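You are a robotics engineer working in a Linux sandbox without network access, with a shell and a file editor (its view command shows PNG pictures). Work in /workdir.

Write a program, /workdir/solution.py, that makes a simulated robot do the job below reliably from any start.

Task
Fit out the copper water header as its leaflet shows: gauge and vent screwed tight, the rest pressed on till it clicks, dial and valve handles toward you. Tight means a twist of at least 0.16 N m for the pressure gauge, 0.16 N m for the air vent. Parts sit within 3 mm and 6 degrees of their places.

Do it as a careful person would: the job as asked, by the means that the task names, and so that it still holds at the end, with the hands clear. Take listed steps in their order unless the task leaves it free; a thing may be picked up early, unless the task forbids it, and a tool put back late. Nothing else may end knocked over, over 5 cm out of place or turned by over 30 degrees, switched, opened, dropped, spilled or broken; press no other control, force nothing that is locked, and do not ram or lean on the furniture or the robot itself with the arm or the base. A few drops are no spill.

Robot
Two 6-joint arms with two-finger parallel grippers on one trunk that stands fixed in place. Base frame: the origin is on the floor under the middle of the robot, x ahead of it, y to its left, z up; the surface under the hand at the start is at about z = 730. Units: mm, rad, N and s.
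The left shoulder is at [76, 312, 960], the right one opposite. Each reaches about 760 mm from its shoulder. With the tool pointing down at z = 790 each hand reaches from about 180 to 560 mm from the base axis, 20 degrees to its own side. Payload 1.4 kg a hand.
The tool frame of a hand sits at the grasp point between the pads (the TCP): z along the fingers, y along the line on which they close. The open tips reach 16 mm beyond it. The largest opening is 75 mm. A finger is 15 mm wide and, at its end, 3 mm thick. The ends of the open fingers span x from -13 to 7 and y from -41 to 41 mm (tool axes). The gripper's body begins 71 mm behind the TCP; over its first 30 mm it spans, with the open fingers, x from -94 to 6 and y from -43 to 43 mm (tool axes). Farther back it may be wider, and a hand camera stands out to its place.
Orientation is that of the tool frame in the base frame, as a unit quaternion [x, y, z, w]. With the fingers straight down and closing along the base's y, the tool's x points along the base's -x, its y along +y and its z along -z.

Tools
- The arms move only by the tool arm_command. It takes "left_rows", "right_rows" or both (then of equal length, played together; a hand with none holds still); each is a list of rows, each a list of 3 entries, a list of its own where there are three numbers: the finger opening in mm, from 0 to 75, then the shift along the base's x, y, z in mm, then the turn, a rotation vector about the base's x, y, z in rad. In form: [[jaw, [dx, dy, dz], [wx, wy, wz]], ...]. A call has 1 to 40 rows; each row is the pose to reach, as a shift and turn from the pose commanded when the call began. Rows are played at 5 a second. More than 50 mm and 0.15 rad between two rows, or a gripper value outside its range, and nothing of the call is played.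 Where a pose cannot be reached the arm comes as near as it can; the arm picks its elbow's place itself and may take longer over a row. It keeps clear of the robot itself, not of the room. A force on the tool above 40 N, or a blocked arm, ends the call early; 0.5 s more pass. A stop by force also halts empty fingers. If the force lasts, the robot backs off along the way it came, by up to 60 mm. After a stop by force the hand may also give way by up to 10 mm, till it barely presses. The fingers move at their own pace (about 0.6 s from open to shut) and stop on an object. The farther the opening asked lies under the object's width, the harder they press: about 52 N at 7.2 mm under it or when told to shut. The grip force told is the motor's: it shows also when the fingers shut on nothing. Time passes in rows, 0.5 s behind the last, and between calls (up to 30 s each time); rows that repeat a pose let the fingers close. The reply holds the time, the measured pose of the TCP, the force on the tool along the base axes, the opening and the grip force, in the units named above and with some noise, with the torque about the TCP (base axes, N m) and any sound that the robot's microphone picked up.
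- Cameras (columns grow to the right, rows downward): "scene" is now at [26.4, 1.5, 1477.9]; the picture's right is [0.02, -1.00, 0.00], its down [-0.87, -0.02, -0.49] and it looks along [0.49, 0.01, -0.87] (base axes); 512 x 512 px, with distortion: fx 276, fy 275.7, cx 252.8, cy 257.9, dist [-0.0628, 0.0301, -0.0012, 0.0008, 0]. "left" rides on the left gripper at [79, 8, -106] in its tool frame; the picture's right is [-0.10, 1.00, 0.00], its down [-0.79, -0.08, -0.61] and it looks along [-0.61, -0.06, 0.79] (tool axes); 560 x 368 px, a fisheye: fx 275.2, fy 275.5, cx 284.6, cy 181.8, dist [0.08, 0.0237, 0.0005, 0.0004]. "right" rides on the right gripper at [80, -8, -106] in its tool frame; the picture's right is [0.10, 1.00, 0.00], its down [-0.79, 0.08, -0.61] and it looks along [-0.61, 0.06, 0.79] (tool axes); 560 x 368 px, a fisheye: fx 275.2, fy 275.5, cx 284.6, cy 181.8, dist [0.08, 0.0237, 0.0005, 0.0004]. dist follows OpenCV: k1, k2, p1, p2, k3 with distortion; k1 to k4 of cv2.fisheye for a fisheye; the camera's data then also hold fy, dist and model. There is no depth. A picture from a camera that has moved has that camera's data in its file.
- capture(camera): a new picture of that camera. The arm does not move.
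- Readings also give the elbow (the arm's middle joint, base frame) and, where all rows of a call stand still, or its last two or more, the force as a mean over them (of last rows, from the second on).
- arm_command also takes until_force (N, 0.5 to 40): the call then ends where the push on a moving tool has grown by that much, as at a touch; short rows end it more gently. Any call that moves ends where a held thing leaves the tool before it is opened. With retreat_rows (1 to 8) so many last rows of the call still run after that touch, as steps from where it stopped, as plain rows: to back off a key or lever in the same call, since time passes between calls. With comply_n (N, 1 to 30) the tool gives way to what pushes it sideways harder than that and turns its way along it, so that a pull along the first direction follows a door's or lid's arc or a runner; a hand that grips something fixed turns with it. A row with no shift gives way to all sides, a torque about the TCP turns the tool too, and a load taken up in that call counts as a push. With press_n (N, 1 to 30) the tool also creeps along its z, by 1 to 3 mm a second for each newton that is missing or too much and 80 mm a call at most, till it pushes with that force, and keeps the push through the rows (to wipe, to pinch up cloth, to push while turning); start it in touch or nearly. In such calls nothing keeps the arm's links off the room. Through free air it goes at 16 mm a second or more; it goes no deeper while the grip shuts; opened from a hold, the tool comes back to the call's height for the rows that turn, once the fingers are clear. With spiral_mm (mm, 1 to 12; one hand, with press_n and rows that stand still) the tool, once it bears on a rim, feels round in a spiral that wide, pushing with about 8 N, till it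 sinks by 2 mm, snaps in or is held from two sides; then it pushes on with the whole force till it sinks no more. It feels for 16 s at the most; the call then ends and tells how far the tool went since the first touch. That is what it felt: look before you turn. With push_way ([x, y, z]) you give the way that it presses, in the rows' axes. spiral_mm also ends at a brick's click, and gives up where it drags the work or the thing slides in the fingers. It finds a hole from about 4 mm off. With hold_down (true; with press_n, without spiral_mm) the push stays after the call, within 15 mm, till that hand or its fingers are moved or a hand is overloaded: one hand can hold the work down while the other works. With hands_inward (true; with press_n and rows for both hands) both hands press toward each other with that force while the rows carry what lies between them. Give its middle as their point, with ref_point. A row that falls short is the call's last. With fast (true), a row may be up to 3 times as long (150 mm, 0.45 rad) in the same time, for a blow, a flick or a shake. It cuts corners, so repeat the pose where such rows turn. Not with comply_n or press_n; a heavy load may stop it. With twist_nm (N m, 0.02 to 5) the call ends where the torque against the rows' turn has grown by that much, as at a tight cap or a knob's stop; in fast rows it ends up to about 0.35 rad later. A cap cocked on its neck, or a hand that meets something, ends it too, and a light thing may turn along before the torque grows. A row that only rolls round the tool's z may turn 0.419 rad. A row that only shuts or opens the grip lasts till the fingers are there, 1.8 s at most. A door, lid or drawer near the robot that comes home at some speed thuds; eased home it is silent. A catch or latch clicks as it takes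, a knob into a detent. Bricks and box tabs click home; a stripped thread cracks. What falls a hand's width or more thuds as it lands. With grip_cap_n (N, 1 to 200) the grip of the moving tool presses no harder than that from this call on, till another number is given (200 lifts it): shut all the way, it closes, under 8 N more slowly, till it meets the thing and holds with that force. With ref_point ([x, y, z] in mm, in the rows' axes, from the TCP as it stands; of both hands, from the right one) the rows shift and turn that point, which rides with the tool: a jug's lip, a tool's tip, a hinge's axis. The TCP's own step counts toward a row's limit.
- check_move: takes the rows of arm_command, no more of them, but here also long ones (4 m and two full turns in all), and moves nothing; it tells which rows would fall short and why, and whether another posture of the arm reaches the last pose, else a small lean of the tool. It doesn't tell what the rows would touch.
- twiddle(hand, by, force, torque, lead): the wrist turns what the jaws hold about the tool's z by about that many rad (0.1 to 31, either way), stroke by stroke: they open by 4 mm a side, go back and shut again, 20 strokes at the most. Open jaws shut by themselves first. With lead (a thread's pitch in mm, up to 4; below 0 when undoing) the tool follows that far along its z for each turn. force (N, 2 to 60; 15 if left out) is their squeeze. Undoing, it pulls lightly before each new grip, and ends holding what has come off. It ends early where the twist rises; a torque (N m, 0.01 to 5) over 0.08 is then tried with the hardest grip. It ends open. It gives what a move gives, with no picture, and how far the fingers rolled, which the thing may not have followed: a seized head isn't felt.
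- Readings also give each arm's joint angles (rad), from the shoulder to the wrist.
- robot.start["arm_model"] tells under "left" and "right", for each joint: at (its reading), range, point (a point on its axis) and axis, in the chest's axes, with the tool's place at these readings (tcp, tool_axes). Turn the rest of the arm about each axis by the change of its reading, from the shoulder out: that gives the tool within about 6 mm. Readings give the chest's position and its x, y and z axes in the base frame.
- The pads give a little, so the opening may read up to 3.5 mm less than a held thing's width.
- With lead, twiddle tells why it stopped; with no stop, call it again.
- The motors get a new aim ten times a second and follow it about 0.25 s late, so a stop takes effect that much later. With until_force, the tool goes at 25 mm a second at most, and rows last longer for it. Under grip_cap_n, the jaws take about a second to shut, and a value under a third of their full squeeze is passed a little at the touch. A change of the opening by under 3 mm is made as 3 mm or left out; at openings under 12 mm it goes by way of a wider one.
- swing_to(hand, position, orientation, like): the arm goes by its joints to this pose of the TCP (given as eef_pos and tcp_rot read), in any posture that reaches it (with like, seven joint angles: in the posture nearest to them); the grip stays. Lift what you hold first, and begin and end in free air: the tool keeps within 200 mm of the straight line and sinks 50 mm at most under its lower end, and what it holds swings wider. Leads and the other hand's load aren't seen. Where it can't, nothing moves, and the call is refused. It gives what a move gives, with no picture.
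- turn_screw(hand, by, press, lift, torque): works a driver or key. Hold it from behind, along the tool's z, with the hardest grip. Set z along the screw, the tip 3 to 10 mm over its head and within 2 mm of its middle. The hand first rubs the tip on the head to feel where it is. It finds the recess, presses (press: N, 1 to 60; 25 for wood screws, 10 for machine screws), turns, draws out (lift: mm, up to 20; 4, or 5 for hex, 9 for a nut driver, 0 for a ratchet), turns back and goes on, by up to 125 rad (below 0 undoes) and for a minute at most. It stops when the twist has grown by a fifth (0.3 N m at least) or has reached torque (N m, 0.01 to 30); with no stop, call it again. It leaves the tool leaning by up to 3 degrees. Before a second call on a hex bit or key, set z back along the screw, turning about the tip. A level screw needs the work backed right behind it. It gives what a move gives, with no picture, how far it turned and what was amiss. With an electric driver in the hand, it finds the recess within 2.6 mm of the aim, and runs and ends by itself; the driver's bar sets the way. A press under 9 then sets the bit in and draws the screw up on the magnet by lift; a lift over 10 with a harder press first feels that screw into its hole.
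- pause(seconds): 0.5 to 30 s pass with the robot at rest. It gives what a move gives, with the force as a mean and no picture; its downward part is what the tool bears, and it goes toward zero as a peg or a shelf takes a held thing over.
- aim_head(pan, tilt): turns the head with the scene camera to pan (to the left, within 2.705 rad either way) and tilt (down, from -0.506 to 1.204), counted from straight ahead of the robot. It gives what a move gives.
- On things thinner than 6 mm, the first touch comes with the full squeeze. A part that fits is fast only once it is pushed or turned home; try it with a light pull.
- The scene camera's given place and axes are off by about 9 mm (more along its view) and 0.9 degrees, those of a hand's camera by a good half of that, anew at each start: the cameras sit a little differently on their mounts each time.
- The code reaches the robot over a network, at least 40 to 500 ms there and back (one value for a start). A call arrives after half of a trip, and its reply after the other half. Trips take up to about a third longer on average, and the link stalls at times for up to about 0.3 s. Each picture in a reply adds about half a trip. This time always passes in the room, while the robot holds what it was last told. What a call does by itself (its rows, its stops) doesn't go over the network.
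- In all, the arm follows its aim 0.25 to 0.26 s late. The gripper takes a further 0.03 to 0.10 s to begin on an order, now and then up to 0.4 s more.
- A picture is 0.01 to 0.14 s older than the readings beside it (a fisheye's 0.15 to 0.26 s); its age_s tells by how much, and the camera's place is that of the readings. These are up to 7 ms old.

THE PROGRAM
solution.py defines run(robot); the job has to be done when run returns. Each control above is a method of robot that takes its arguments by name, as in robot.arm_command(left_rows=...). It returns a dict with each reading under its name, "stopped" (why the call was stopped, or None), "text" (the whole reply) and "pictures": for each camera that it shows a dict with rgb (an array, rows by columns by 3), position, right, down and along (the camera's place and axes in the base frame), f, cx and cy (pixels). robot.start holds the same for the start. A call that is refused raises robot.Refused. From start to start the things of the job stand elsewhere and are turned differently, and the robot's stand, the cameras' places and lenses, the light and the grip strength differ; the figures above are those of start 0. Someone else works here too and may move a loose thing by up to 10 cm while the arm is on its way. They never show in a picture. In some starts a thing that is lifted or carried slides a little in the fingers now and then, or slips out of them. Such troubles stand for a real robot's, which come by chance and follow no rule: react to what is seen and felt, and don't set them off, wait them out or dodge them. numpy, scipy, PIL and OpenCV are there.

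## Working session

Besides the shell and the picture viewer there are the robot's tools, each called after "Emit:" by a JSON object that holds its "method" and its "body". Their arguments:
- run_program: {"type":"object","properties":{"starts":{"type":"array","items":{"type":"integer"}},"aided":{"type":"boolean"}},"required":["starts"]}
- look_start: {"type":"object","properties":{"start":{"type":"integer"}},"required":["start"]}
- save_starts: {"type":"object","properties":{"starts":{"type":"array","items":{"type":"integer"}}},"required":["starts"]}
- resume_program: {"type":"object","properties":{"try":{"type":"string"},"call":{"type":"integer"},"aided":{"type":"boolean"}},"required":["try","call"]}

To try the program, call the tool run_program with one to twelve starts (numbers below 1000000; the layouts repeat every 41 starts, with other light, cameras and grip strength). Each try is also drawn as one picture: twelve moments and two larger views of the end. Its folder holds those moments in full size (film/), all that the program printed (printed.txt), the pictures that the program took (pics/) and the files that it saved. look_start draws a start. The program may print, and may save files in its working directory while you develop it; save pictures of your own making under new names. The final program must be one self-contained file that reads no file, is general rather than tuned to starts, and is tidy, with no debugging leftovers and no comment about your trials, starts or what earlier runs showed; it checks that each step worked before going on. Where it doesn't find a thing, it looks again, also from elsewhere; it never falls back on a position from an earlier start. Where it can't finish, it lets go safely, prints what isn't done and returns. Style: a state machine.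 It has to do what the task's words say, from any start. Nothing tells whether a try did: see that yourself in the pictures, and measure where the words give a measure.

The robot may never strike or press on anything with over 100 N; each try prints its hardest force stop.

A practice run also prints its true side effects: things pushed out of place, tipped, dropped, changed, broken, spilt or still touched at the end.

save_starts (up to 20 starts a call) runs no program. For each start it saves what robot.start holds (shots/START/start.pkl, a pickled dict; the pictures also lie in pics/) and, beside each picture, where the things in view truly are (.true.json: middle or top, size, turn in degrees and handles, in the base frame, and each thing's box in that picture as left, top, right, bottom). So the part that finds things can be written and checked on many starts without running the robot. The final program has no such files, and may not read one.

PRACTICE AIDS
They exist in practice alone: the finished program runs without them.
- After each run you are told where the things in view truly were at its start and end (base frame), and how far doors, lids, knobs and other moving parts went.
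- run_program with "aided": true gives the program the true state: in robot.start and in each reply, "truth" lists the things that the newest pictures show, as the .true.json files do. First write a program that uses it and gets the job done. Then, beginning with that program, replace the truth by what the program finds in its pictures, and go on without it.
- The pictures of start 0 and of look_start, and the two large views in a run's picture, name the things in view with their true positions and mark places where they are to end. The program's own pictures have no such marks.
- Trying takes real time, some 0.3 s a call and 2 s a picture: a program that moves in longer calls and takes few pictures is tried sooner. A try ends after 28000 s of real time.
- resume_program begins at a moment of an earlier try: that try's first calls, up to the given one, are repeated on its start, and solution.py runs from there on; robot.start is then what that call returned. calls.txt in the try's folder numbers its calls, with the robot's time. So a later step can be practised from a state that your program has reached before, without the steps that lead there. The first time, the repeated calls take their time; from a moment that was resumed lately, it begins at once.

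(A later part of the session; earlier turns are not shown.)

```bash
cd /workdir && cat src/j_workplace.py
```

```text
# --------------------------------------------------------------------------
# The workplace: what is known of it, and the looks that keep this up to date.
# --------------------------------------------------------------------------

VALVES = {"orange": (ORANGE, -75), "white": (WHITE, -25), "blue": (BLUE, 75), "red": (RED, 125)}
RACK_HOLES = pose([[x, 285, 6] for x in (-95, -45, 5, 55)])
FIRM = spread_of(0.01, 1e-4)


class Part(Thing):
    """A part of the kit: the materials that give it away, its step on the leaflet and its place on the header.

    It has no pose while it isn't known where it is.  It is seated once it sits on its place, fitted once it is fast."""

    def __init__(self, name, shape, keys, step, y, z, base=None):
        super().__init__(shape, None)
        self.name, self.kind, self.keys, self.step, self.base = name, kind_of(name.split()[-1]), keys, step, base
        self.place, self.last = pose([0, y, z]) @ spin(EZ, np.pi), None
        self.seated = self.fitted = self.clicked = False
        self.turned, self.efforts, self.searches = 0.0, 0, 0
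        self.shunned = []

    def lay(self, T, spread):
        """Takes this pose; if it is near one of the part's rests, the part is taken to lie just so on the bench."""
        if self.kind.name == "pipe" and T[2, 2] < -0.5:
            T = T @ pose(2 * self.kind.middle) @ spin(EX, np.pi)
        middle = apply(T, self.kind.middle)
        for rest in self.kind.rests:
            up = rest[2, :3]
            if self.kind.round:
                up = np.append(unit(T[2, :2]) * np.hypot(*up[:2]), up[2])
            rise = BENCH_Z + apply(rest, self.kind.middle)[2] - middle[2]
            if angle_between(up, T[2, :3]) < 5 * DEG and abs(rise) < 2.5:
                T = nudge(rise * EZ, np.cross(T[:3, :3] @ up, EZ), middle) @ T
                spread = np.linalg.inv(np.linalg.inv(spread) + np.diag(np.array([0, 0, 2, 60, 60, 0]) ** 2))
        self.pose, self.spread = T, spread

    def lose(self):
        self.last = self.last if self.pose is None else self.centre
        self.pose, self.seated, self.fitted, self.clicked, self.turned = None, False, False, False, 0.0

    def motion(self, start, end):
        """The motion from one of its poses to another; a round part's spin about its axis is left out."""
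        if not self.kind.round:
            return end @ inv(start)
        middle = apply(start, self.kind.middle)
        swing = unit(np.cross(start[:3, 2], end[:3, 2])) * angle_between(start[:3, 2], end[:3, 2])
        return nudge(apply(end, self.kind.middle) - middle, swing, middle)

    def miss(self, T, goal):
        """The [shift of its lower end, turn] that brings the part from T to a goal."""
        return difference(self.motion(T, goal) @ T, T, T[:3, 3])


def kit():
    """The parts in the order of the leaflet's steps."""
    valves = [Part(c + " valve", valve_shape(key), [key], 3, y, 60) for c, (key, y) in VALVES.items()]
    pipes = [Part(c + " pipe", pipe_shape(key), [key], 4, y, 102, valve)
             for (c, (key, y)), valve in zip(VALVES.items(), valves)]
    return [Part("pressure gauge", gauge_shape(), [BLACK, DIAL], 1, 190, 55),
            Part("air vent", vent_shape(), [BRASS], 1, -190, 55),
            Part("outer stop cap", cap_shape(), [BRASS], 2, -125, 60),
            Part("inner stop cap", cap_shape(), [BRASS], 2, 25, 60)] + valves + pipes


class Workplace:
    """The header is the anchor: once found it stays put, and the arms' errors take up the rest."""

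    def __init__(self, robot):
        self.robot = robot
        self.hands = {side: Hand(robot, side) for side in SIGN}
        self.parts, self.fixed = kit(), [Thing(PLATE, np.eye(4))]
        self.header = self.leaflet = None

    def place(self, part):
        return self.header.pose @ part.place

    def scene(self, without=None):
        held = [hand.part for hand in self.hands.values()]
        return self.fixed + [p for p in self.parts if p.pose is not None and p is not without and p not in held]

    def room(self, without=None, more=()):
        if self.header is None:
            return Room(self.fixed)
        return Room([*self.scene(without)[1:], Thing(OTHER_KIT, self.header.pose), *more], self.header.pose)

    def take(self, side):
        """A hand to work with, once the other one is out of its way."""
        for hand in self.hands.values():
            if hand.side != side and np.abs(hand.q - PARKED).max() > 0.1:
                hand.travel(self.room(), PARKED)
        return self.hands[side]

    def spots(self, room, count=5):
        """Free places on the bench before the header that the arms reach well."""
        x, y = grid(np.arange(-165, -70, 15), np.arange(-260, 241, 20))
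        points = apply(self.header.pose, np.stack([x, y, 0 * x + 15], 1))
        free = room.gaps(points, 45.0)
        strain = np.stack([np.abs(np.linalg.norm((points - shoulder(s))[:, :2], axis=1) - 400) for s in SIGN], 1)
        costs, spots = np.where(free > 0, strain.min(1) + 0.4 * strain.max(1) - 4 * free, np.inf), []
        while len(spots) < count and np.isfinite(costs.min()):
            spots.append(points[costs.argmin()] - 15 * EZ)
            costs[np.linalg.norm(points - points[costs.argmin()], axis=1) < 75] = np.inf
        return np.reshape(spots, (-1, 3))

    # ---- the fixed things

    def head_view(self, pan, tilt=0.95):
        self.robot.aim_head(pan=float(pan), tilt=tilt)
        picture = self.robot.capture(camera="scene")["pictures"]["scene"]
        return View(picture, stated_pose(picture), spread_of(6, 0.6 * DEG))

    def spot_header(self, view):
        """The header as a head picture shows it, or None."""
        copper = (view.shares[..., COPPER] > 128).astype(np.uint8)
        count, blobs = cv2.connectedComponents(cv2.dilate(copper, np.ones((7, 7))))
        sizes = np.bincount(blobs[copper > 0], minlength=count)
        for blob in [b for b in np.argsort(-sizes)[:3] if sizes[b] > 150]:
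            points = view.on_level(np.argwhere((blobs == blob) & (copper > 0))[:, ::-1], BENCH_Z + 45)[:, :2]
            middle = points.mean(0)
            across = np.linalg.eigh(np.cov(points.T))[1][:, 0]
            T = pose([*middle, BENCH_Z]) @ spin(EZ, heading(across * np.sign(across @ middle)))
            T = search(lambda poses, k: view.match(HEADER, poses, 7, 8 / (k + 1)), T, T[:3, 3],
                       spread_of([10, 30, 0.01], [1e-4, 1e-4, 2 * DEG], T))[0]
            header = Thing(HEADER, T, spread_of([20, 20, 0.01], [1e-4, 1e-4, 3 * DEG]))
            refine([view], [header], [header, view], (3, 2, 2))
            share, area = view.agreement([header], header)
            if share > 0.6 and area > 9000:
                return header
        return None

    def anchor(self, header, view):
        """Settles the header and its surroundings; the leaflet stands somewhere behind it."""
        header.spread = FIRM
        x, y, yaw = grid(np.arange(100, 300, 15), np.arange(-280, 260, 15), np.arange(-20, 21, 5) * DEG)
        poses = header.pose @ pose(np.stack([x, y, 0 * x], 1)) @ spin(EZ, yaw)
        self.header, self.leaflet = header, Thing(LEAFLET, poses[view.match(LEAFLET, poses, 24, 10).argmax()])
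        self.fixed += [header, Thing(TIMBER, header.pose), self.leaflet]
        self.fit_leaflet([view], (8, 5, 3, 2))

    def fit_leaflet(self, views, reaches):
        self.leaflet.spread = spread_of([12, 12, 0.01], [1e-4, 1e-4, 4 * DEG])
        refine(views, self.scene(), [self.leaflet], reaches)
        self.leaflet.spread = None

    # ---- looks with a hand's camera

    def look(self, hand, target=None, strained=False):
        """Takes a picture and corrects the arm, the held part and the loose parts in sight by it.

        A strained arm bends, so nothing is learnt about it then."""
        view, scene = hand.view(), self.scene()
        view.spread = view.spread + strained * spread_of(3, 0.8 * DEG)
        sighted = [p for p in scene if p in self.parts and view.lens.inside(view.pixels(p.centre), -30)]
        sighted.sort(key=lambda p: (p is not target, np.linalg.norm(p.centre - view.eye)))
        loose = [p for p in sighted if not p.fitted][:4]
        expected = [thing.pose for thing in [view] + loose]

        def score(poses, k):
            return sum(view.match(t.shape, expected[0] @ inv(poses) @ t.pose, 8, 9 / (k + 1))
                       for t in [self.header, *sighted])

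        for wide in (np.trace(view.spread[3:, 3:]) > (1.2 * DEG) ** 2, True):
            for thing, T in zip([view] + loose, expected):
                thing.pose = T
            if wide:
                view.expect([])
                view.pose = search(score, view.pose, view.centre, 1.5 * view.spread + spread_of(2, DEG), 200, 7, 8)[0]
            spreads = refine([view], scene, [view] + loose, (7, 4, 3, 2, 2), expected)
            sure, length = np.array([support(view, scene, t) for t in [self.header] + sighted[:1]]).T
            view.sure = sure @ length / (length.sum() + 1)
            if wide or view.sure > 0.55:
                break
        if not strained:
            hand.arm.learn(hand.q, view.pose @ inv(hand.mount), spreads[0])
        for part, spread in zip(loose, spreads[1:]):
            part.spread = spread + spread_of(0.5, 0.5 * DEG)
        if hand.part:
            self.fit_load(hand, view, scene)
        if view.sure > 0.4 or target:
            self.confirm([p for p in sighted if not p.seated], view, target)
        return view

    def fit_load(self, hand, view, scene):
        """Finds how the held part sits in the fingers; it may have slid along the pads or swung between them."""
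        part, tool, view.riders = hand.part, view.pose @ inv(hand.mount), view.riders[:1]
        lever = np.eye(6)
        lever[:3, 3:] = np.cross(apply(tool @ inv(hand.taken), part.shape.centre) - tool[:3, 3], np.eye(3))

        def fit(start, expected, slide, swing):
            own = spread_of(0.01, [1e-4, 1e-4, 3 * DEG], expected)
            load = Thing(part.shape, start, lever @ spread_of([slide, 0.4, slide], [DEG, swing, DEG], tool) @ lever.T + own)
            refine([view], scene + [load], [load], (4, 3, 2, 2), [expected])
            return support(view, scene + [load], load)[0], load.pose

        sure, T = fit(tool @ inv(hand.grasp), tool @ inv(hand.taken), 0.8, 1.5 * DEG)
        if sure < 0.6:
            view.expect(scene)
            wide = spread_of([5, 0.5, 5], [2 * DEG, 12 * DEG, 2 * DEG], tool) + spread_of(0.01, [1e-4, 1e-4, 8 * DEG], T)
            slid = search(lambda poses, k: view.match(part.shape, poses, 3.5, 4 / (k + 1)), T, tool[:3, 3], wide, pull=3)[0]
            surer, slid = fit(slid, slid, 3, 6 * DEG)
            if surer > max(sure + 0.2, 0.55):
                sure, T, hand.taken = surer, slid, inv(slid) @ tool
        part.pose, hand.grasp, hand.sure = T, inv(T) @ tool, sure

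    def confirm(self, parts, view, target):
        """Parts that the picture doesn't show where they were are looked for nearby."""
        scene, gone = self.scene(), []
        for part in parts:
            share, area = view.agreement(scene, part)
            if part is target:
                gone += [part] * bool(share < 0.6 or support(view, scene, part)[0] < 0.5)
            elif area > 400 and share < 0.25 and np.linalg.norm(part.centre - view.eye) < 400:
                gone.append(part)
        for part in gone:
            part.lose()
        for part in gone:
            self.find(part, [view], part.last, 130)

    def vantage(self, hand, room, target, distance, used):
        """The cost and the posture of the best look at a point; eyes used before are shunned."""
        arm, ahead = hand.arm, heading(target - shoulder(hand.side))
        azimuth, tilt, roll, aim, far = grid(ahead + np.arange(-3, 4) * 0.35, np.arange(-30, 41, 10) * DEG,
                                             [-1.2, -0.6, 0, 0.6, 1.2], np.array([16, 28]) * DEG, [0.85, 1, 1.25])
        T = tool_axes(azimuth, tilt, roll)
        ray = (T[:, :3, :3] @ np.stack([-np.sin(aim), 0 * aim, np.cos(aim)], 1)[..., None])[..., 0]
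        eye = target - ray * (far * distance)[:, None]
        T[:, :3, 3] = eye - T[:, :3, :3] @ hand.mount[:3, 3]
        q, ok = arm.solve(T)
        cost = 2 * angle_between(ray, -EZ) ** 2 + 3 * np.abs(far - 1) + 0.5 * np.abs(roll) + 0.02 / np.abs(ok)
        cost += 0.3 * np.abs(azimuth - ahead) + 0.3 * np.abs(q - hand.q).max(1)
        cost += sum(3 * np.exp(-(angle_between(eye - target, e - target) / 0.4) ** 2) for e in used)
        k = np.flatnonzero((ok > 0.05) & (T[:, 2, 3] > BENCH_Z + 100))
        k = k[np.argsort(cost[k])[:300]]
        k = k[room.clearance(arm, q[k], OPEN) > 22] if len(k) else k
        for i in k[:30]:
            if cast(self.fixed, eye[i], ray[i:i + 1])[0][0] > far[i] * distance - 30:
                return cost[i], q[i]
        return np.inf, None

    def look_at(self, target, used=(), sides=tuple(SIGN), distance=290.0):
        """The views, one or none, of a point by whichever hand can look at it best."""
        room = self.room()
        options = {side: self.vantage(self.hands[side], room, target, distance, used) for side in sides}
        side = min(sides, key=lambda s: options[s][0])
        if options[side][1] is None:
            return []
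        hand = self.take(side)
        hand.travel(room, options[side][1], OPEN)
        return [self.look(hand)]

    def sweep(self, used=()):
        """Views of the whole bench round the header."""
        views = []
        for side, sign in SIGN.items():
            for x, y in ((0, 60), (-140, 90), (-140, 270), (90, 270), (110, 90)):
                views += self.look_at(apply(self.header.pose, [x, sign * y, 15]), used, (side,) if x == 0 else tuple(SIGN))
        return views

    # ---- finding loose parts

    def clues(self, part, views, near, radius):
        """A few points near which the pictures show the part's materials."""
        x, y = np.arange(BENCH_LOW[0] - 12, 270, 6.0), np.arange(BENCH_LOW[1] - 12, 380, 6.0)
        found = []
        for height in (15, 45):
            points = apply(self.header.pose, np.stack(grid(x, y, [height]), 1))
            total, weight = np.zeros(len(points)), 1.0
            for view in views:
                local = apply(inv(view.pose), points)
                votes = [view.votes(local, key, 7) for key in part.keys]
                _, seen, far = votes[0]
                closeness = np.minimum(300 / far, 1.5) * seen
                total, weight = total + closeness * sum(np.maximum(v[0] + 0.3, 0) for v in votes), weight + closeness
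            total = total / weight * (near is None or np.linalg.norm((points - near)[:, :2], axis=1) < radius)
            peaks = total == cv2.dilate(total.reshape(len(x), len(y)), np.ones((7, 7))).ravel()
            found += [(total[i] * (1 if height < 20 else 0.8), points[i]) for i in np.flatnonzero(peaks & (total > 0.05))]
        clues = []
        for _, point in sorted(found, key=lambda f: -f[0]):
            if all(np.linalg.norm((point - c)[:2]) > 30 for c in clues):
                clues.append(point)
        rack = [apply(self.header.pose, [-20, 285, 45])] if part.kind.name == "pipe" else []
        return rack + clues[:5]

    def guesses(self, part, clue, odd):
        """Groups of poses to try near a clue: the part's usual rests, or any odd way of lying."""
        shape, kind = part.shape, part.kind
        if odd:
            groups = np.split(pose(R=Rotation.random(480, 1).as_matrix()), 4)
        else:
            groups = [half for rest in kind.rests for half in np.array_split(kind.turned(rest, 20), 2) if len(half)]
        shifts = pose(np.stack(grid(*[np.arange(-2, 3) * (11 if odd else 9)] * 2, [0]), 1) + [*clue[:2], BENCH_Z])
        for i, T in enumerate(groups):
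            lowest = apply(T, shape.surface(5)[0])[..., 2].min(1)
            T = pose(-apply(T, shape.centre) * [1, 1, 0] + np.outer((14 * (i == 3) - lowest) * odd, EZ)) @ T
            yield (shifts[:, None] @ T).reshape(-1, 4, 4)
        if kind.name == "pipe" and not odd:
            yield self.header.pose @ RACK_HOLES

    def polish(self, part, views, room, T, spread):
        """The part fitted to the pictures from a first guess, and its score."""
        shape, scene = part.shape, self.scene(part)
        points = shape.surface(7)[0]

        def score(poses, k):
            p = apply(poses, points)
            gap = np.minimum(room.gaps(p, 0.0), p[..., 2] - BENCH_Z).min(1)
            gap = gap * (np.linalg.norm(poses[:, None, :3, 3] - (self.header.pose @ RACK_HOLES)[:, :3, 3], axis=2).min(1) > 6)
            votes = sum(v.match(shape, poses, 5 if k < 3 else 3.5, 4 / (k + 1)) for v in views)
            return votes / len(views) - 25 * np.maximum(np.abs(gap - 0.5) - 2, 0)

        thing = Thing(shape, search(score, T, apply(T, shape.centre), spread, 70, 5, 2)[0], spread)
        thing.spread = refine(views, scene + [thing], [thing], (3, 2, 2))[0] + spread_of(1, 1.5 * DEG)
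        return score(thing.pose[None], 6)[0], thing

    def find(self, part, views, near=None, radius=170.0):
        """Looks for a lost part in some pictures, anywhere or near a point, and tells whether it is there."""
        scene, room, options = self.scene(), self.room(), []
        flat, loose = spread_of([4, 4, 0.4], np.array([1, 1, 8]) * DEG), spread_of(4, 12 * DEG)
        for view in views:
            view.expect(scene)
        for clue in self.clues(part, views, near, radius):
            seeing = [v for v in views if v.votes(apply(inv(v.pose), clue[None]), 0, 7)[1][0]
                      and v.lens.inside(v.pixels(clue), 15) and lookup(v.shares, v.pixels(clue), ROBOT) < 0.5]
            seeing = sorted(seeing, key=lambda v: np.linalg.norm(v.eye - clue))[:3]

            def best_of(groups, count):
                scores = [sum(v.match(part.shape, poses, 8, 4) for v in seeing) for poses in groups]
                ranked = sorted(zip(scores, groups), key=lambda pair: -pair[0].max())
                return [poses[s.argmax()] for s, poses in ranked[:count] if s.max() > 0]

            def quality(thing):
                edges = np.array([support(v, scene + [thing], thing) for v in seeing])
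                faces = np.array([v.agreement(scene + [thing], thing) for v in seeing])
                return min(edges.prod(1).sum() / (edges[:, 1].sum() + 10), faces.prod(1).sum() / (faces[:, 1].sum() + 50))

            starts = best_of(list(self.guesses(part, clue, False)), 4) if seeing else []
            if not starts:
                continue
            value, thing = max((self.polish(part, seeing, room, T, flat) for T in starts), key=lambda fit: fit[0])
            starts = [thing.pose]
            if quality(thing) < 0.8:
                starts += best_of(list(self.guesses(part, clue, True)), 3)
            fits = [self.polish(part, seeing, room, T, loose) for T in starts]
            value, thing = max(fits + [(1.04 * value, thing)], key=lambda fit: fit[0])
            options.append((quality(thing), thing))
            if options[-1][0] > 0.75:
                break
        for view in views:
            view.expect(None)
        part.quality, thing = max(options, key=lambda option: option[0], default=(0, None))
        if part.quality > 0.5:
            part.lay(thing.pose, thing.spread)
        return part.pose is not None
```

```bash
cd /workdir && cat src/k_job.py
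```

```text
# --------------------------------------------------------------------------
# The job: a state machine.  Each state's method does one step, checks it and names the next state.
# --------------------------------------------------------------------------

State = Enum("State", "ORIENT SURVEY CHOOSE SEEK PICK CARRY PUT_DOWN SET_ON PRESS SCREW INSPECT RECOVER FINISH DONE")

MOST_EFFORTS, MOST_SEARCHES, MOST_TROUBLES = 14, 3, 40
PRESS_LIMIT = 34.0
THREAD_TURNS, THREAD_PITCH = 4.0, 1.5
TIGHT = 0.4  # N m over the free thread's torque: well above the 0.16 asked for, as the reading holds some friction.
PECKS = np.array([[0, 0], [1.5, 0], [-1.5, 0], [0, 1.5], [0, -1.5], [3, 0], [-3, 0]])


class Job:
    def __init__(self, robot):
        self.world = Workplace(robot)
        self.hand = self.part = self.route = self.goal = self.plan = None
        self.width, self.plain = 0.0, False
        self.troubles = self.inspections = 0

    def open_parts(self):
        """The parts that are still to be fitted and haven't been given up."""
        def hopeful(p):
            return p.fitted or p.efforts < MOST_EFFORTS and (p.pose is not None or p.searches < MOST_SEARCHES)

        return [p for p in self.world.parts if not p.fitted and hopeful(p) and (p.base is None or hopeful(p.base))]

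    # ---- seeing what there is

    def orient(self):
        """Parks the arms and finds the header with the head's camera."""
        world = self.world
        for hand in sorted(world.hands.values(), key=lambda h: h.q[0]):
            hand.travel(world.room(), PARKED, OPEN)
        ahead = world.robot.start["head pan, tilt"][0]
        for tilt, pan in zip(*grid([0.95, 0.75], ahead + np.array([0, 0.6, -0.6, 1.2, -1.2]))):
            view = world.head_view(pan, float(tilt))
            header = world.spot_header(view)
            if header and abs(heading(header.centre) - pan) > 0.2:
                view = world.head_view(heading(header.centre))
                header = world.spot_header(view)
            if header:
                world.anchor(header, view)
                return State.SURVEY
        print("The header was not found.")
        return State.FINISH

    def survey(self):
        """Looks the bench over and finds the parts, those that are easiest to tell first."""
        world = self.world
        views = world.sweep()
        world.fit_leaflet(views, (20, 12, 7, 4, 2))
        for part in sorted(world.parts, key=lambda p: ["valve", "gauge", "vent", "cap", "pipe"].index(p.kind.name)):
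            if part.pose is None:
                world.find(part, views)
        return State.CHOOSE

    def seek(self):
        """Looks for a lost part: from two sides where it was last, then all over the bench."""
        world, part, views = self.world, self.part, []
        part.searches += 1
        for _ in range(2 if part.last is not None else 0):
            views += world.look_at(np.append(part.last[:2], BENCH_Z + 15), [v.eye for v in views])
        if not (views and world.find(part, views, part.last)):
            views += world.sweep([v.eye for v in views] + [world.header.centre + 300 * EZ] * (part.searches > 1))
            for lost in world.parts:
                if lost.pose is None:
                    world.find(lost, views)
        if part.pose is not None:
            part.searches, part.efforts = 0, part.efforts + 1
        return State.CHOOSE

    # ---- planning

    def picks(self, part, room, snug=False):
        """For each arm, the cost and the tool's pose of each grasp of a part where it lies."""
        kind, costs, tools = part.kind, {}, {}
        lift = 45 if kind.name == "pipe" else 30
        for side, hand in self.world.hands.items():
            cost, tool = (a[0] for a in kind_costs(hand.arm, room, kind, part.pose[None], slice(None), lift, snug))
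            for shunned_side, T in part.shunned:
                apart = np.linalg.norm(tool[:, :3, 3] - T[:3, 3], axis=1) + 40 * np.linalg.norm(rotvec_of(inv(T) @ tool), axis=1)
                cost = cost + (shunned_side == side) * 5 * np.exp(-(apart / 14) ** 2)
            costs[side], tools[side] = cost, tool
        return costs, tools

    def plan_for(self, part, errand=False, limit=np.inf):
        """Tells whether there is a way to bring a part on, and if so makes it the plan."""
        world = self.world
        room, arms = world.room(part), {side: hand.arm for side, hand in world.hands.items()}
        route = Route(arms, room, part.kind, world.place(part), world.spots(room)[:0 if part.seated else None], errand)
        for snug in (False, True):
            costs, tools = self.picks(part, room, snug)
            cost, side, k = route.first(costs)
            if cost < limit:
                self.part, self.route, self.plan = part, route, (side, tools[side][k], jaw_for(part.kind.widths[k], snug))
                self.width, self.plain = part.kind.widths[k], part.kind.plain[k]
                return True
        return False

    def endangered(self, other, part):
        """Whether another part would be hard to get at once this one stands on the header."""
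        world = self.world
        if np.linalg.norm((other.centre - world.place(part)[:3, 3])[:2]) > 220 or other.kind.name == "pipe":
            return False
        later = min(c.min() for c in self.picks(other, world.room(other, [Thing(part.shape, world.place(part))]))[0].values())
        return later > 3.5 and later > 1 + min(c.min() for c in self.picks(other, world.room(other))[0].values())

    def choose(self):
        """Takes up the leaflet's next step; parts that are in its way, or that it would shut in, are moved first."""
        parts = self.open_parts()
        if not parts:
            return State.INSPECT
        for self.part in parts:
            if self.part.pose is None:
                return State.SEEK
        due = sorted((p for p in parts if p.step == parts[0].step), key=lambda p: not p.seated)
        self.part = due[0]
        if due[0].seated and due[0].kind.threaded:
            return State.SCREW
        for limit, part in [(limit, part) for limit in (14, np.inf) for part in due]:
            if self.plan_for(part, limit=limit):
                for other in parts:
                    if other is not part and not part.seated and self.endangered(other, part) and self.plan_for(other, True):
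                        break
                return State.PICK
        ends = np.array([due[0].centre, self.world.place(due[0])[:3, 3]])
        near = {p: np.linalg.norm((ends - p.centre)[:, :2], axis=1).min() for p in parts if p is not due[0] and not p.seated}
        for other in sorted(near, key=near.get):
            if near[other] < 130 and other.kind.name != "pipe" and self.plan_for(other, True):
                return State.PICK
        due[0].efforts += 4
        due[0].lose()
        return State.CHOOSE

    # ---- handling

    def come_round(self, goal, jaw):
        """Brings the open fingers round the part, guided by their camera; gives the tool's pose there."""
        world, hand, part = self.world, self.hand, self.part
        way = hand.way_out(world.room(), goal, jaw)[0]
        hand.travel(world.room(), pose(way) @ goal, jaw)
        part.spread = part.spread + spread_of([2, 2, 0.7], 2 * DEG)
        for share, tolerance in ((0.35, 2), (0, 0.7)):
            before = part.pose
            world.look(hand, part)
            if part.pose is None or (np.abs(part.miss(before, part.pose)) > np.repeat([12, 20 * DEG], 3)).any():
                raise Trouble("the %s isn't where it was" % part.name)
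            goal = part.motion(before, part.pose) @ goal
            if not np.isfinite(tool_costs(hand.arm, world.room(part), goal[None], jaw, 10, 2.5)[0]):
                raise Trouble("the fingers have no room round the %s" % part.name)
            hand.glide(pose(share * way) @ goal)
            hand.settle(pose(share * way) @ goal, tolerance)
        return goal

    def let_go(self, jaw):
        """Opens the fingers, draws them off the part and looks at how it stands."""
        world, hand, part = self.world, self.hand, self.part
        hand.grip(jaw)
        hand.part, part.spread = None, spread_of([1.5, 1.5, 1], 3 * DEG)
        hand.glide(pose(hand.way_out(world.room(), hand.tool, jaw)[0]) @ hand.tool)
        return world.look(hand, part)

    def bring(self, goal, tolerance):
        """Steers the held part to a pose till a picture shows it there."""
        hand, part = self.hand, self.part
        for _ in range(6):
            held = hand.tool @ inv(hand.grasp)
            tool = part.motion(held, goal) @ hand.tool
            hand.glide(tool, 8)
            hand.settle(tool)
            self.world.look(hand)
            miss = part.miss(part.pose, goal)
            if np.linalg.norm(miss[:2]) < tolerance and abs(miss[2]) < 1.5 and np.linalg.norm(miss[3:]) < 1.5 * DEG:
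                return
        if np.linalg.norm(miss[:3]) > 3 or np.linalg.norm(miss[3:]) > 3 * DEG:
            raise Trouble("the %s couldn't be steered to its goal" % part.name)

    def pick(self):
        """Takes hold of the part as planned, and lifts it unless it is only to be pressed."""
        side, goal, jaw = self.plan
        hand = self.hand = self.world.take(side)
        part = self.part
        part.efforts += 1
        part.shunned.append((side, goal))
        goal = self.come_round(goal, jaw)
        hand.grip(0)
        if not -4.5 < hand.width - self.width < 2.5:
            raise Trouble("the fingers didn't get the %s" % part.name)
        hand.part, hand.grasp = part, inv(part.pose) @ goal
        hand.taken = hand.grasp
        if part.seated:
            return State.PRESS
        hand.glide(raised(hand.tool, 45 if part.kind.name == "pipe" else 30), 8)
        self.world.look(hand)
        part.shunned.pop()
        return State.CARRY

    def carry(self):
        """Carries the part over its place, or over a rest on the bench from which it can be taken anew."""
        world, hand, part = self.world, self.hand, self.part
        self.goal, final = self.route.goal(hand.side, hand.grasp, jaw_for(self.width), self.plain and hand.sure > 0.4)
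        if self.goal is None:
            raise Trouble("there is nowhere to bring the %s" % part.name)
        grasp = hand.grasp
        hand.travel(world.room(), raised(self.goal, part.kind.entry + 22 if final else 28) @ grasp)
        world.look(hand)
        if np.linalg.norm(rotvec_of(inv(grasp) @ hand.grasp)) > 8 * DEG:
            return State.CARRY
        return State.SET_ON if final else State.PUT_DOWN

    def put_down(self):
        """Sets the part down on the bench."""
        world, hand, part = self.world, self.hand, self.part
        self.bring(raised(self.goal, 4), 3)
        hand.sink([-part.miss(part.pose, self.goal)[2], 1.5])
        part.lay(hand.tool @ inv(hand.grasp), spread_of(2, 3 * DEG))
        self.let_go(jaw_for(self.width))
        return State.CHOOSE

    def set_on(self):
        """Lowers the part onto its stub or into its socket; where it meets the rim, it tries a little to the side."""
        world, hand, part = self.world, self.hand, self.part
        entry, threaded = part.kind.entry, part.kind.threaded
        away = spin(EZ, heading(self.goal[:3, 3] - apply(hand.tool, CAMERA)))
        for peck in PECKS:
            self.bring(pose(apply(away, [*peck, entry + 4])) @ self.goal, 0.6 if threaded else 0.9)
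            hand.sink([4, 3, 3] if threaded else [4, 4, 4])
            if threaded:
                hand.dither(2.0)
            world.look(hand, strained=True)
            if -part.miss(part.pose, self.goal)[2] < entry - (2.2 if threaded else 3.5):
                break
            hand.relax()
            hand.glide(raised(hand.tool, 6), 4)
            world.look(hand)
        else:
            raise Trouble("the %s didn't go in" % part.name)
        part.seated = True
        if not threaded:
            return State.PRESS
        hand.relax()
        self.let_go(jaw_for(self.width))
        miss = part.miss(part.pose, raised(world.place(part), THREAD_TURNS * THREAD_PITCH))
        # The thread takes where the part is set in, and ends whole turns later: the dial has to be right now.
        part.seated = np.linalg.norm(miss[:3]) < 3 and np.linalg.norm(miss[3:]) < 4 * DEG
        return State.CHOOSE

    def press(self):
        """Presses the part on till it clicks, and turns its handle to the front."""
        world, hand, part = self.world, self.hand, self.part
        place, hand.clicked = world.place(part), part.clicked
        for _ in range(16):
            if hand.clicked or hand.force[2] > PRESS_LIMIT:
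                break
            hand.sink([4 if hand.force[2] < PRESS_LIMIT - 10 else 2])
        part.clicked = hand.clicked
        hand.relax()
        for _ in range(6):
            world.look(hand, strained=True)
            twist = part.miss(part.pose, place)[5]
            if abs(twist) < 2 * DEG:
                break
            hand.push(np.array([0, 0, 0, 0, 0, np.clip(twist, -0.2, 0.2)]), place[:3, 3])
        hand.relax()
        self.let_go(jaw_for(self.width))
        self.judge(part, part.clicked)
        return State.CHOOSE

    def judge(self, part, fast):
        """Counts a part as fitted if it is fast and is seen at its place."""
        miss = part.miss(part.pose, self.world.place(part))
        part.fitted = fast and np.linalg.norm(miss[:3]) < 3 and np.linalg.norm(miss[3:]) < 4 * DEG
        if part.fitted:
            part.pose = self.world.place(part) @ spin(EZ, heading((inv(self.world.place(part)) @ part.pose)[:3, 0]))
        elif np.linalg.norm(miss[:2]) > 6:
            part.lose()

    def screw(self):
        """Turns a threaded part down from above, stroke by stroke, till it is tight."""
        world, part = self.world, self.part
        part.efforts += 1
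        jaw, height = (70, 57) if part.kind.name == "gauge" else (46, 52)
        top = apply(world.place(part), [0, 0, height + THREAD_TURNS * THREAD_PITCH])
        ranges = {side: stroke_range(hand.arm, world.room(part), top - 6 * EZ, jaw) for side, hand in world.hands.items()}
        side = min(ranges, key=ranges.get)
        cost, lean, first, last = ranges[side]
        if not np.isfinite(cost):
            raise Trouble("no arm can turn the %s" % part.name)
        hand = self.hand = world.take(side)
        free, tight = [], False

        def tools(azimuths):
            drop = min(part.turned / (2 * np.pi), THREAD_TURNS) * THREAD_PITCH
            return turning_tool(top - drop * EZ, azimuths, lean)

        def start():
            """The gauge can only be taken by its faces or across its rim."""
            return first if part.kind.round else first - (first + DEG - heading(part.pose[:3, 0])) % (np.pi / 2) + DEG

        at = start()
        self.come_round(tools(at), jaw)
        while not tight:
            if part.turned > (THREAD_TURNS + 2) * 2 * np.pi:
                raise Trouble("the %s doesn't get tight" % part.name)
            hand.grip(0)
            if hand.width < 15:
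                raise Trouble("the fingers didn't get the %s" % part.name)
            loaded, careful = 0.0, False
            while at > last + DEG and not tight:
                easy = (THREAD_TURNS - 0.14) * 2 * np.pi - part.turned
                careful = careful or easy < 3 * DEG
                step = min(at - last, 2.5 * DEG if careful else easy)
                before = hand.tool
                whole = hand.stroke(tools(np.linspace(at, at - step, 2 + int(step / 0.12))[1:]), None if careful else 0.5)
                step = step if whole else -rotvec_of(hand.tool @ inv(before))[2]
                at, part.turned = at - step, part.turned + step
                part.pose = nudge([0, 0, -step * THREAD_PITCH / (2 * np.pi)], -step * EZ, top) @ part.pose
                if whole and not careful:
                    free.append(hand.moment[2])
                torque = hand.moment[2] - (np.median(free) if free else 0.1)
                loaded = (loaded + step) * (torque > TIGHT / 2)
                tight, careful = careful and (torque > TIGHT or loaded > 20 * DEG), careful or not whole
            hand.relax()
            if not tight:
                hand.grip(jaw)
                back, at = at, start()
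                hand.stroke(tools(np.linspace(back, at, 2 + int((at - back) / 0.12))[1:]))
                hand.settle(tools(at), 1)
                part.spread = spread_of(0.3, [0.3 * DEG, 0.3 * DEG, 4 * DEG])
                world.look(hand, part)
        self.let_go(jaw)
        self.judge(part, True)
        return State.CHOOSE

    # ---- the end, and what goes wrong

    def inspect(self):
        """Looks the header over; a part that doesn't sit right is taken up again."""
        world, views = self.world, []
        self.inspections += 1
        for y in (110, -110):
            views += world.look_at(apply(world.header.pose, [0, y, 80]), [world.header.centre + 400 * EZ])
        for part in world.parts:
            if part.fitted and views:
                part.spread = spread_of(1, [DEG, DEG, 4 * DEG])
                refine(views, world.scene(), [part], (4, 3, 2))
                share, area = np.array([view.agreement(world.scene(), part) for view in views]).T
                self.judge(part, share @ area >= 0.4 * area.sum())
        return State.CHOOSE if self.open_parts() and self.inspections < 3 else State.FINISH

    def recover(self):
        """After a trouble: takes the strain off, lets go of what can be left, and draws the hand clear."""
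        world, hand = self.world, self.hand
        if hand is None:
            return State.CHOOSE if world.header else State.ORIENT
        part = hand.part
        if part and hand.width < 6:
            part.pose, hand.part = hand.tool @ inv(hand.grasp), None
            part.lose()
        hand.relax()
        if hand.part and not part.seated:
            part.efforts, self.plain = part.efforts + 1, False
            hand.glide(raised(hand.tool, 20), 6)
            world.look(hand)
            return State.CARRY
        hand.grip(max(hand.jaw, jaw_for(max(hand.width, self.width))))
        hand.part = None
        if world.room().clearance(hand.arm, hand.q, hand.jaw) < 12:
            hand.glide(pose(hand.way_out(world.room(), hand.tool, hand.jaw)[0]) @ hand.tool, 8)
        return State.CHOOSE

    def finish(self):
        """Lets go, parks the arms and tells what isn't done."""
        world = self.world
        for hand in world.hands.values():
            try:
                if hand.part and not hand.part.seated:
                    hand.glide(raised(hand.tool, -hand.drop(world.room())), 8)
                hand.grip(OPEN if hand.part else hand.jaw)
                hand.part = None
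                hand.travel(world.room(), PARKED)
            except (Trouble, world.robot.Refused) as trouble:
                print("The %s arm is not parked: %s." % (hand.side, trouble))
        left = [part.name for part in world.parts if not part.fitted]
        print("Not done: %s." % ", ".join(left) if left else "The header is fitted out.")
        return State.DONE

    def step(self, state):
        try:
            return getattr(self, state.name.lower())()
        except (Trouble, self.world.robot.Refused) as trouble:
            print("%s: %s." % (state.name, trouble))
            self.troubles += 1
            return State.RECOVER if self.troubles < MOST_TROUBLES else State.FINISH


def run(robot):
    job, state = Job(robot), State.ORIENT
    while state is not State.DONE:
        state = job.step(state)
```

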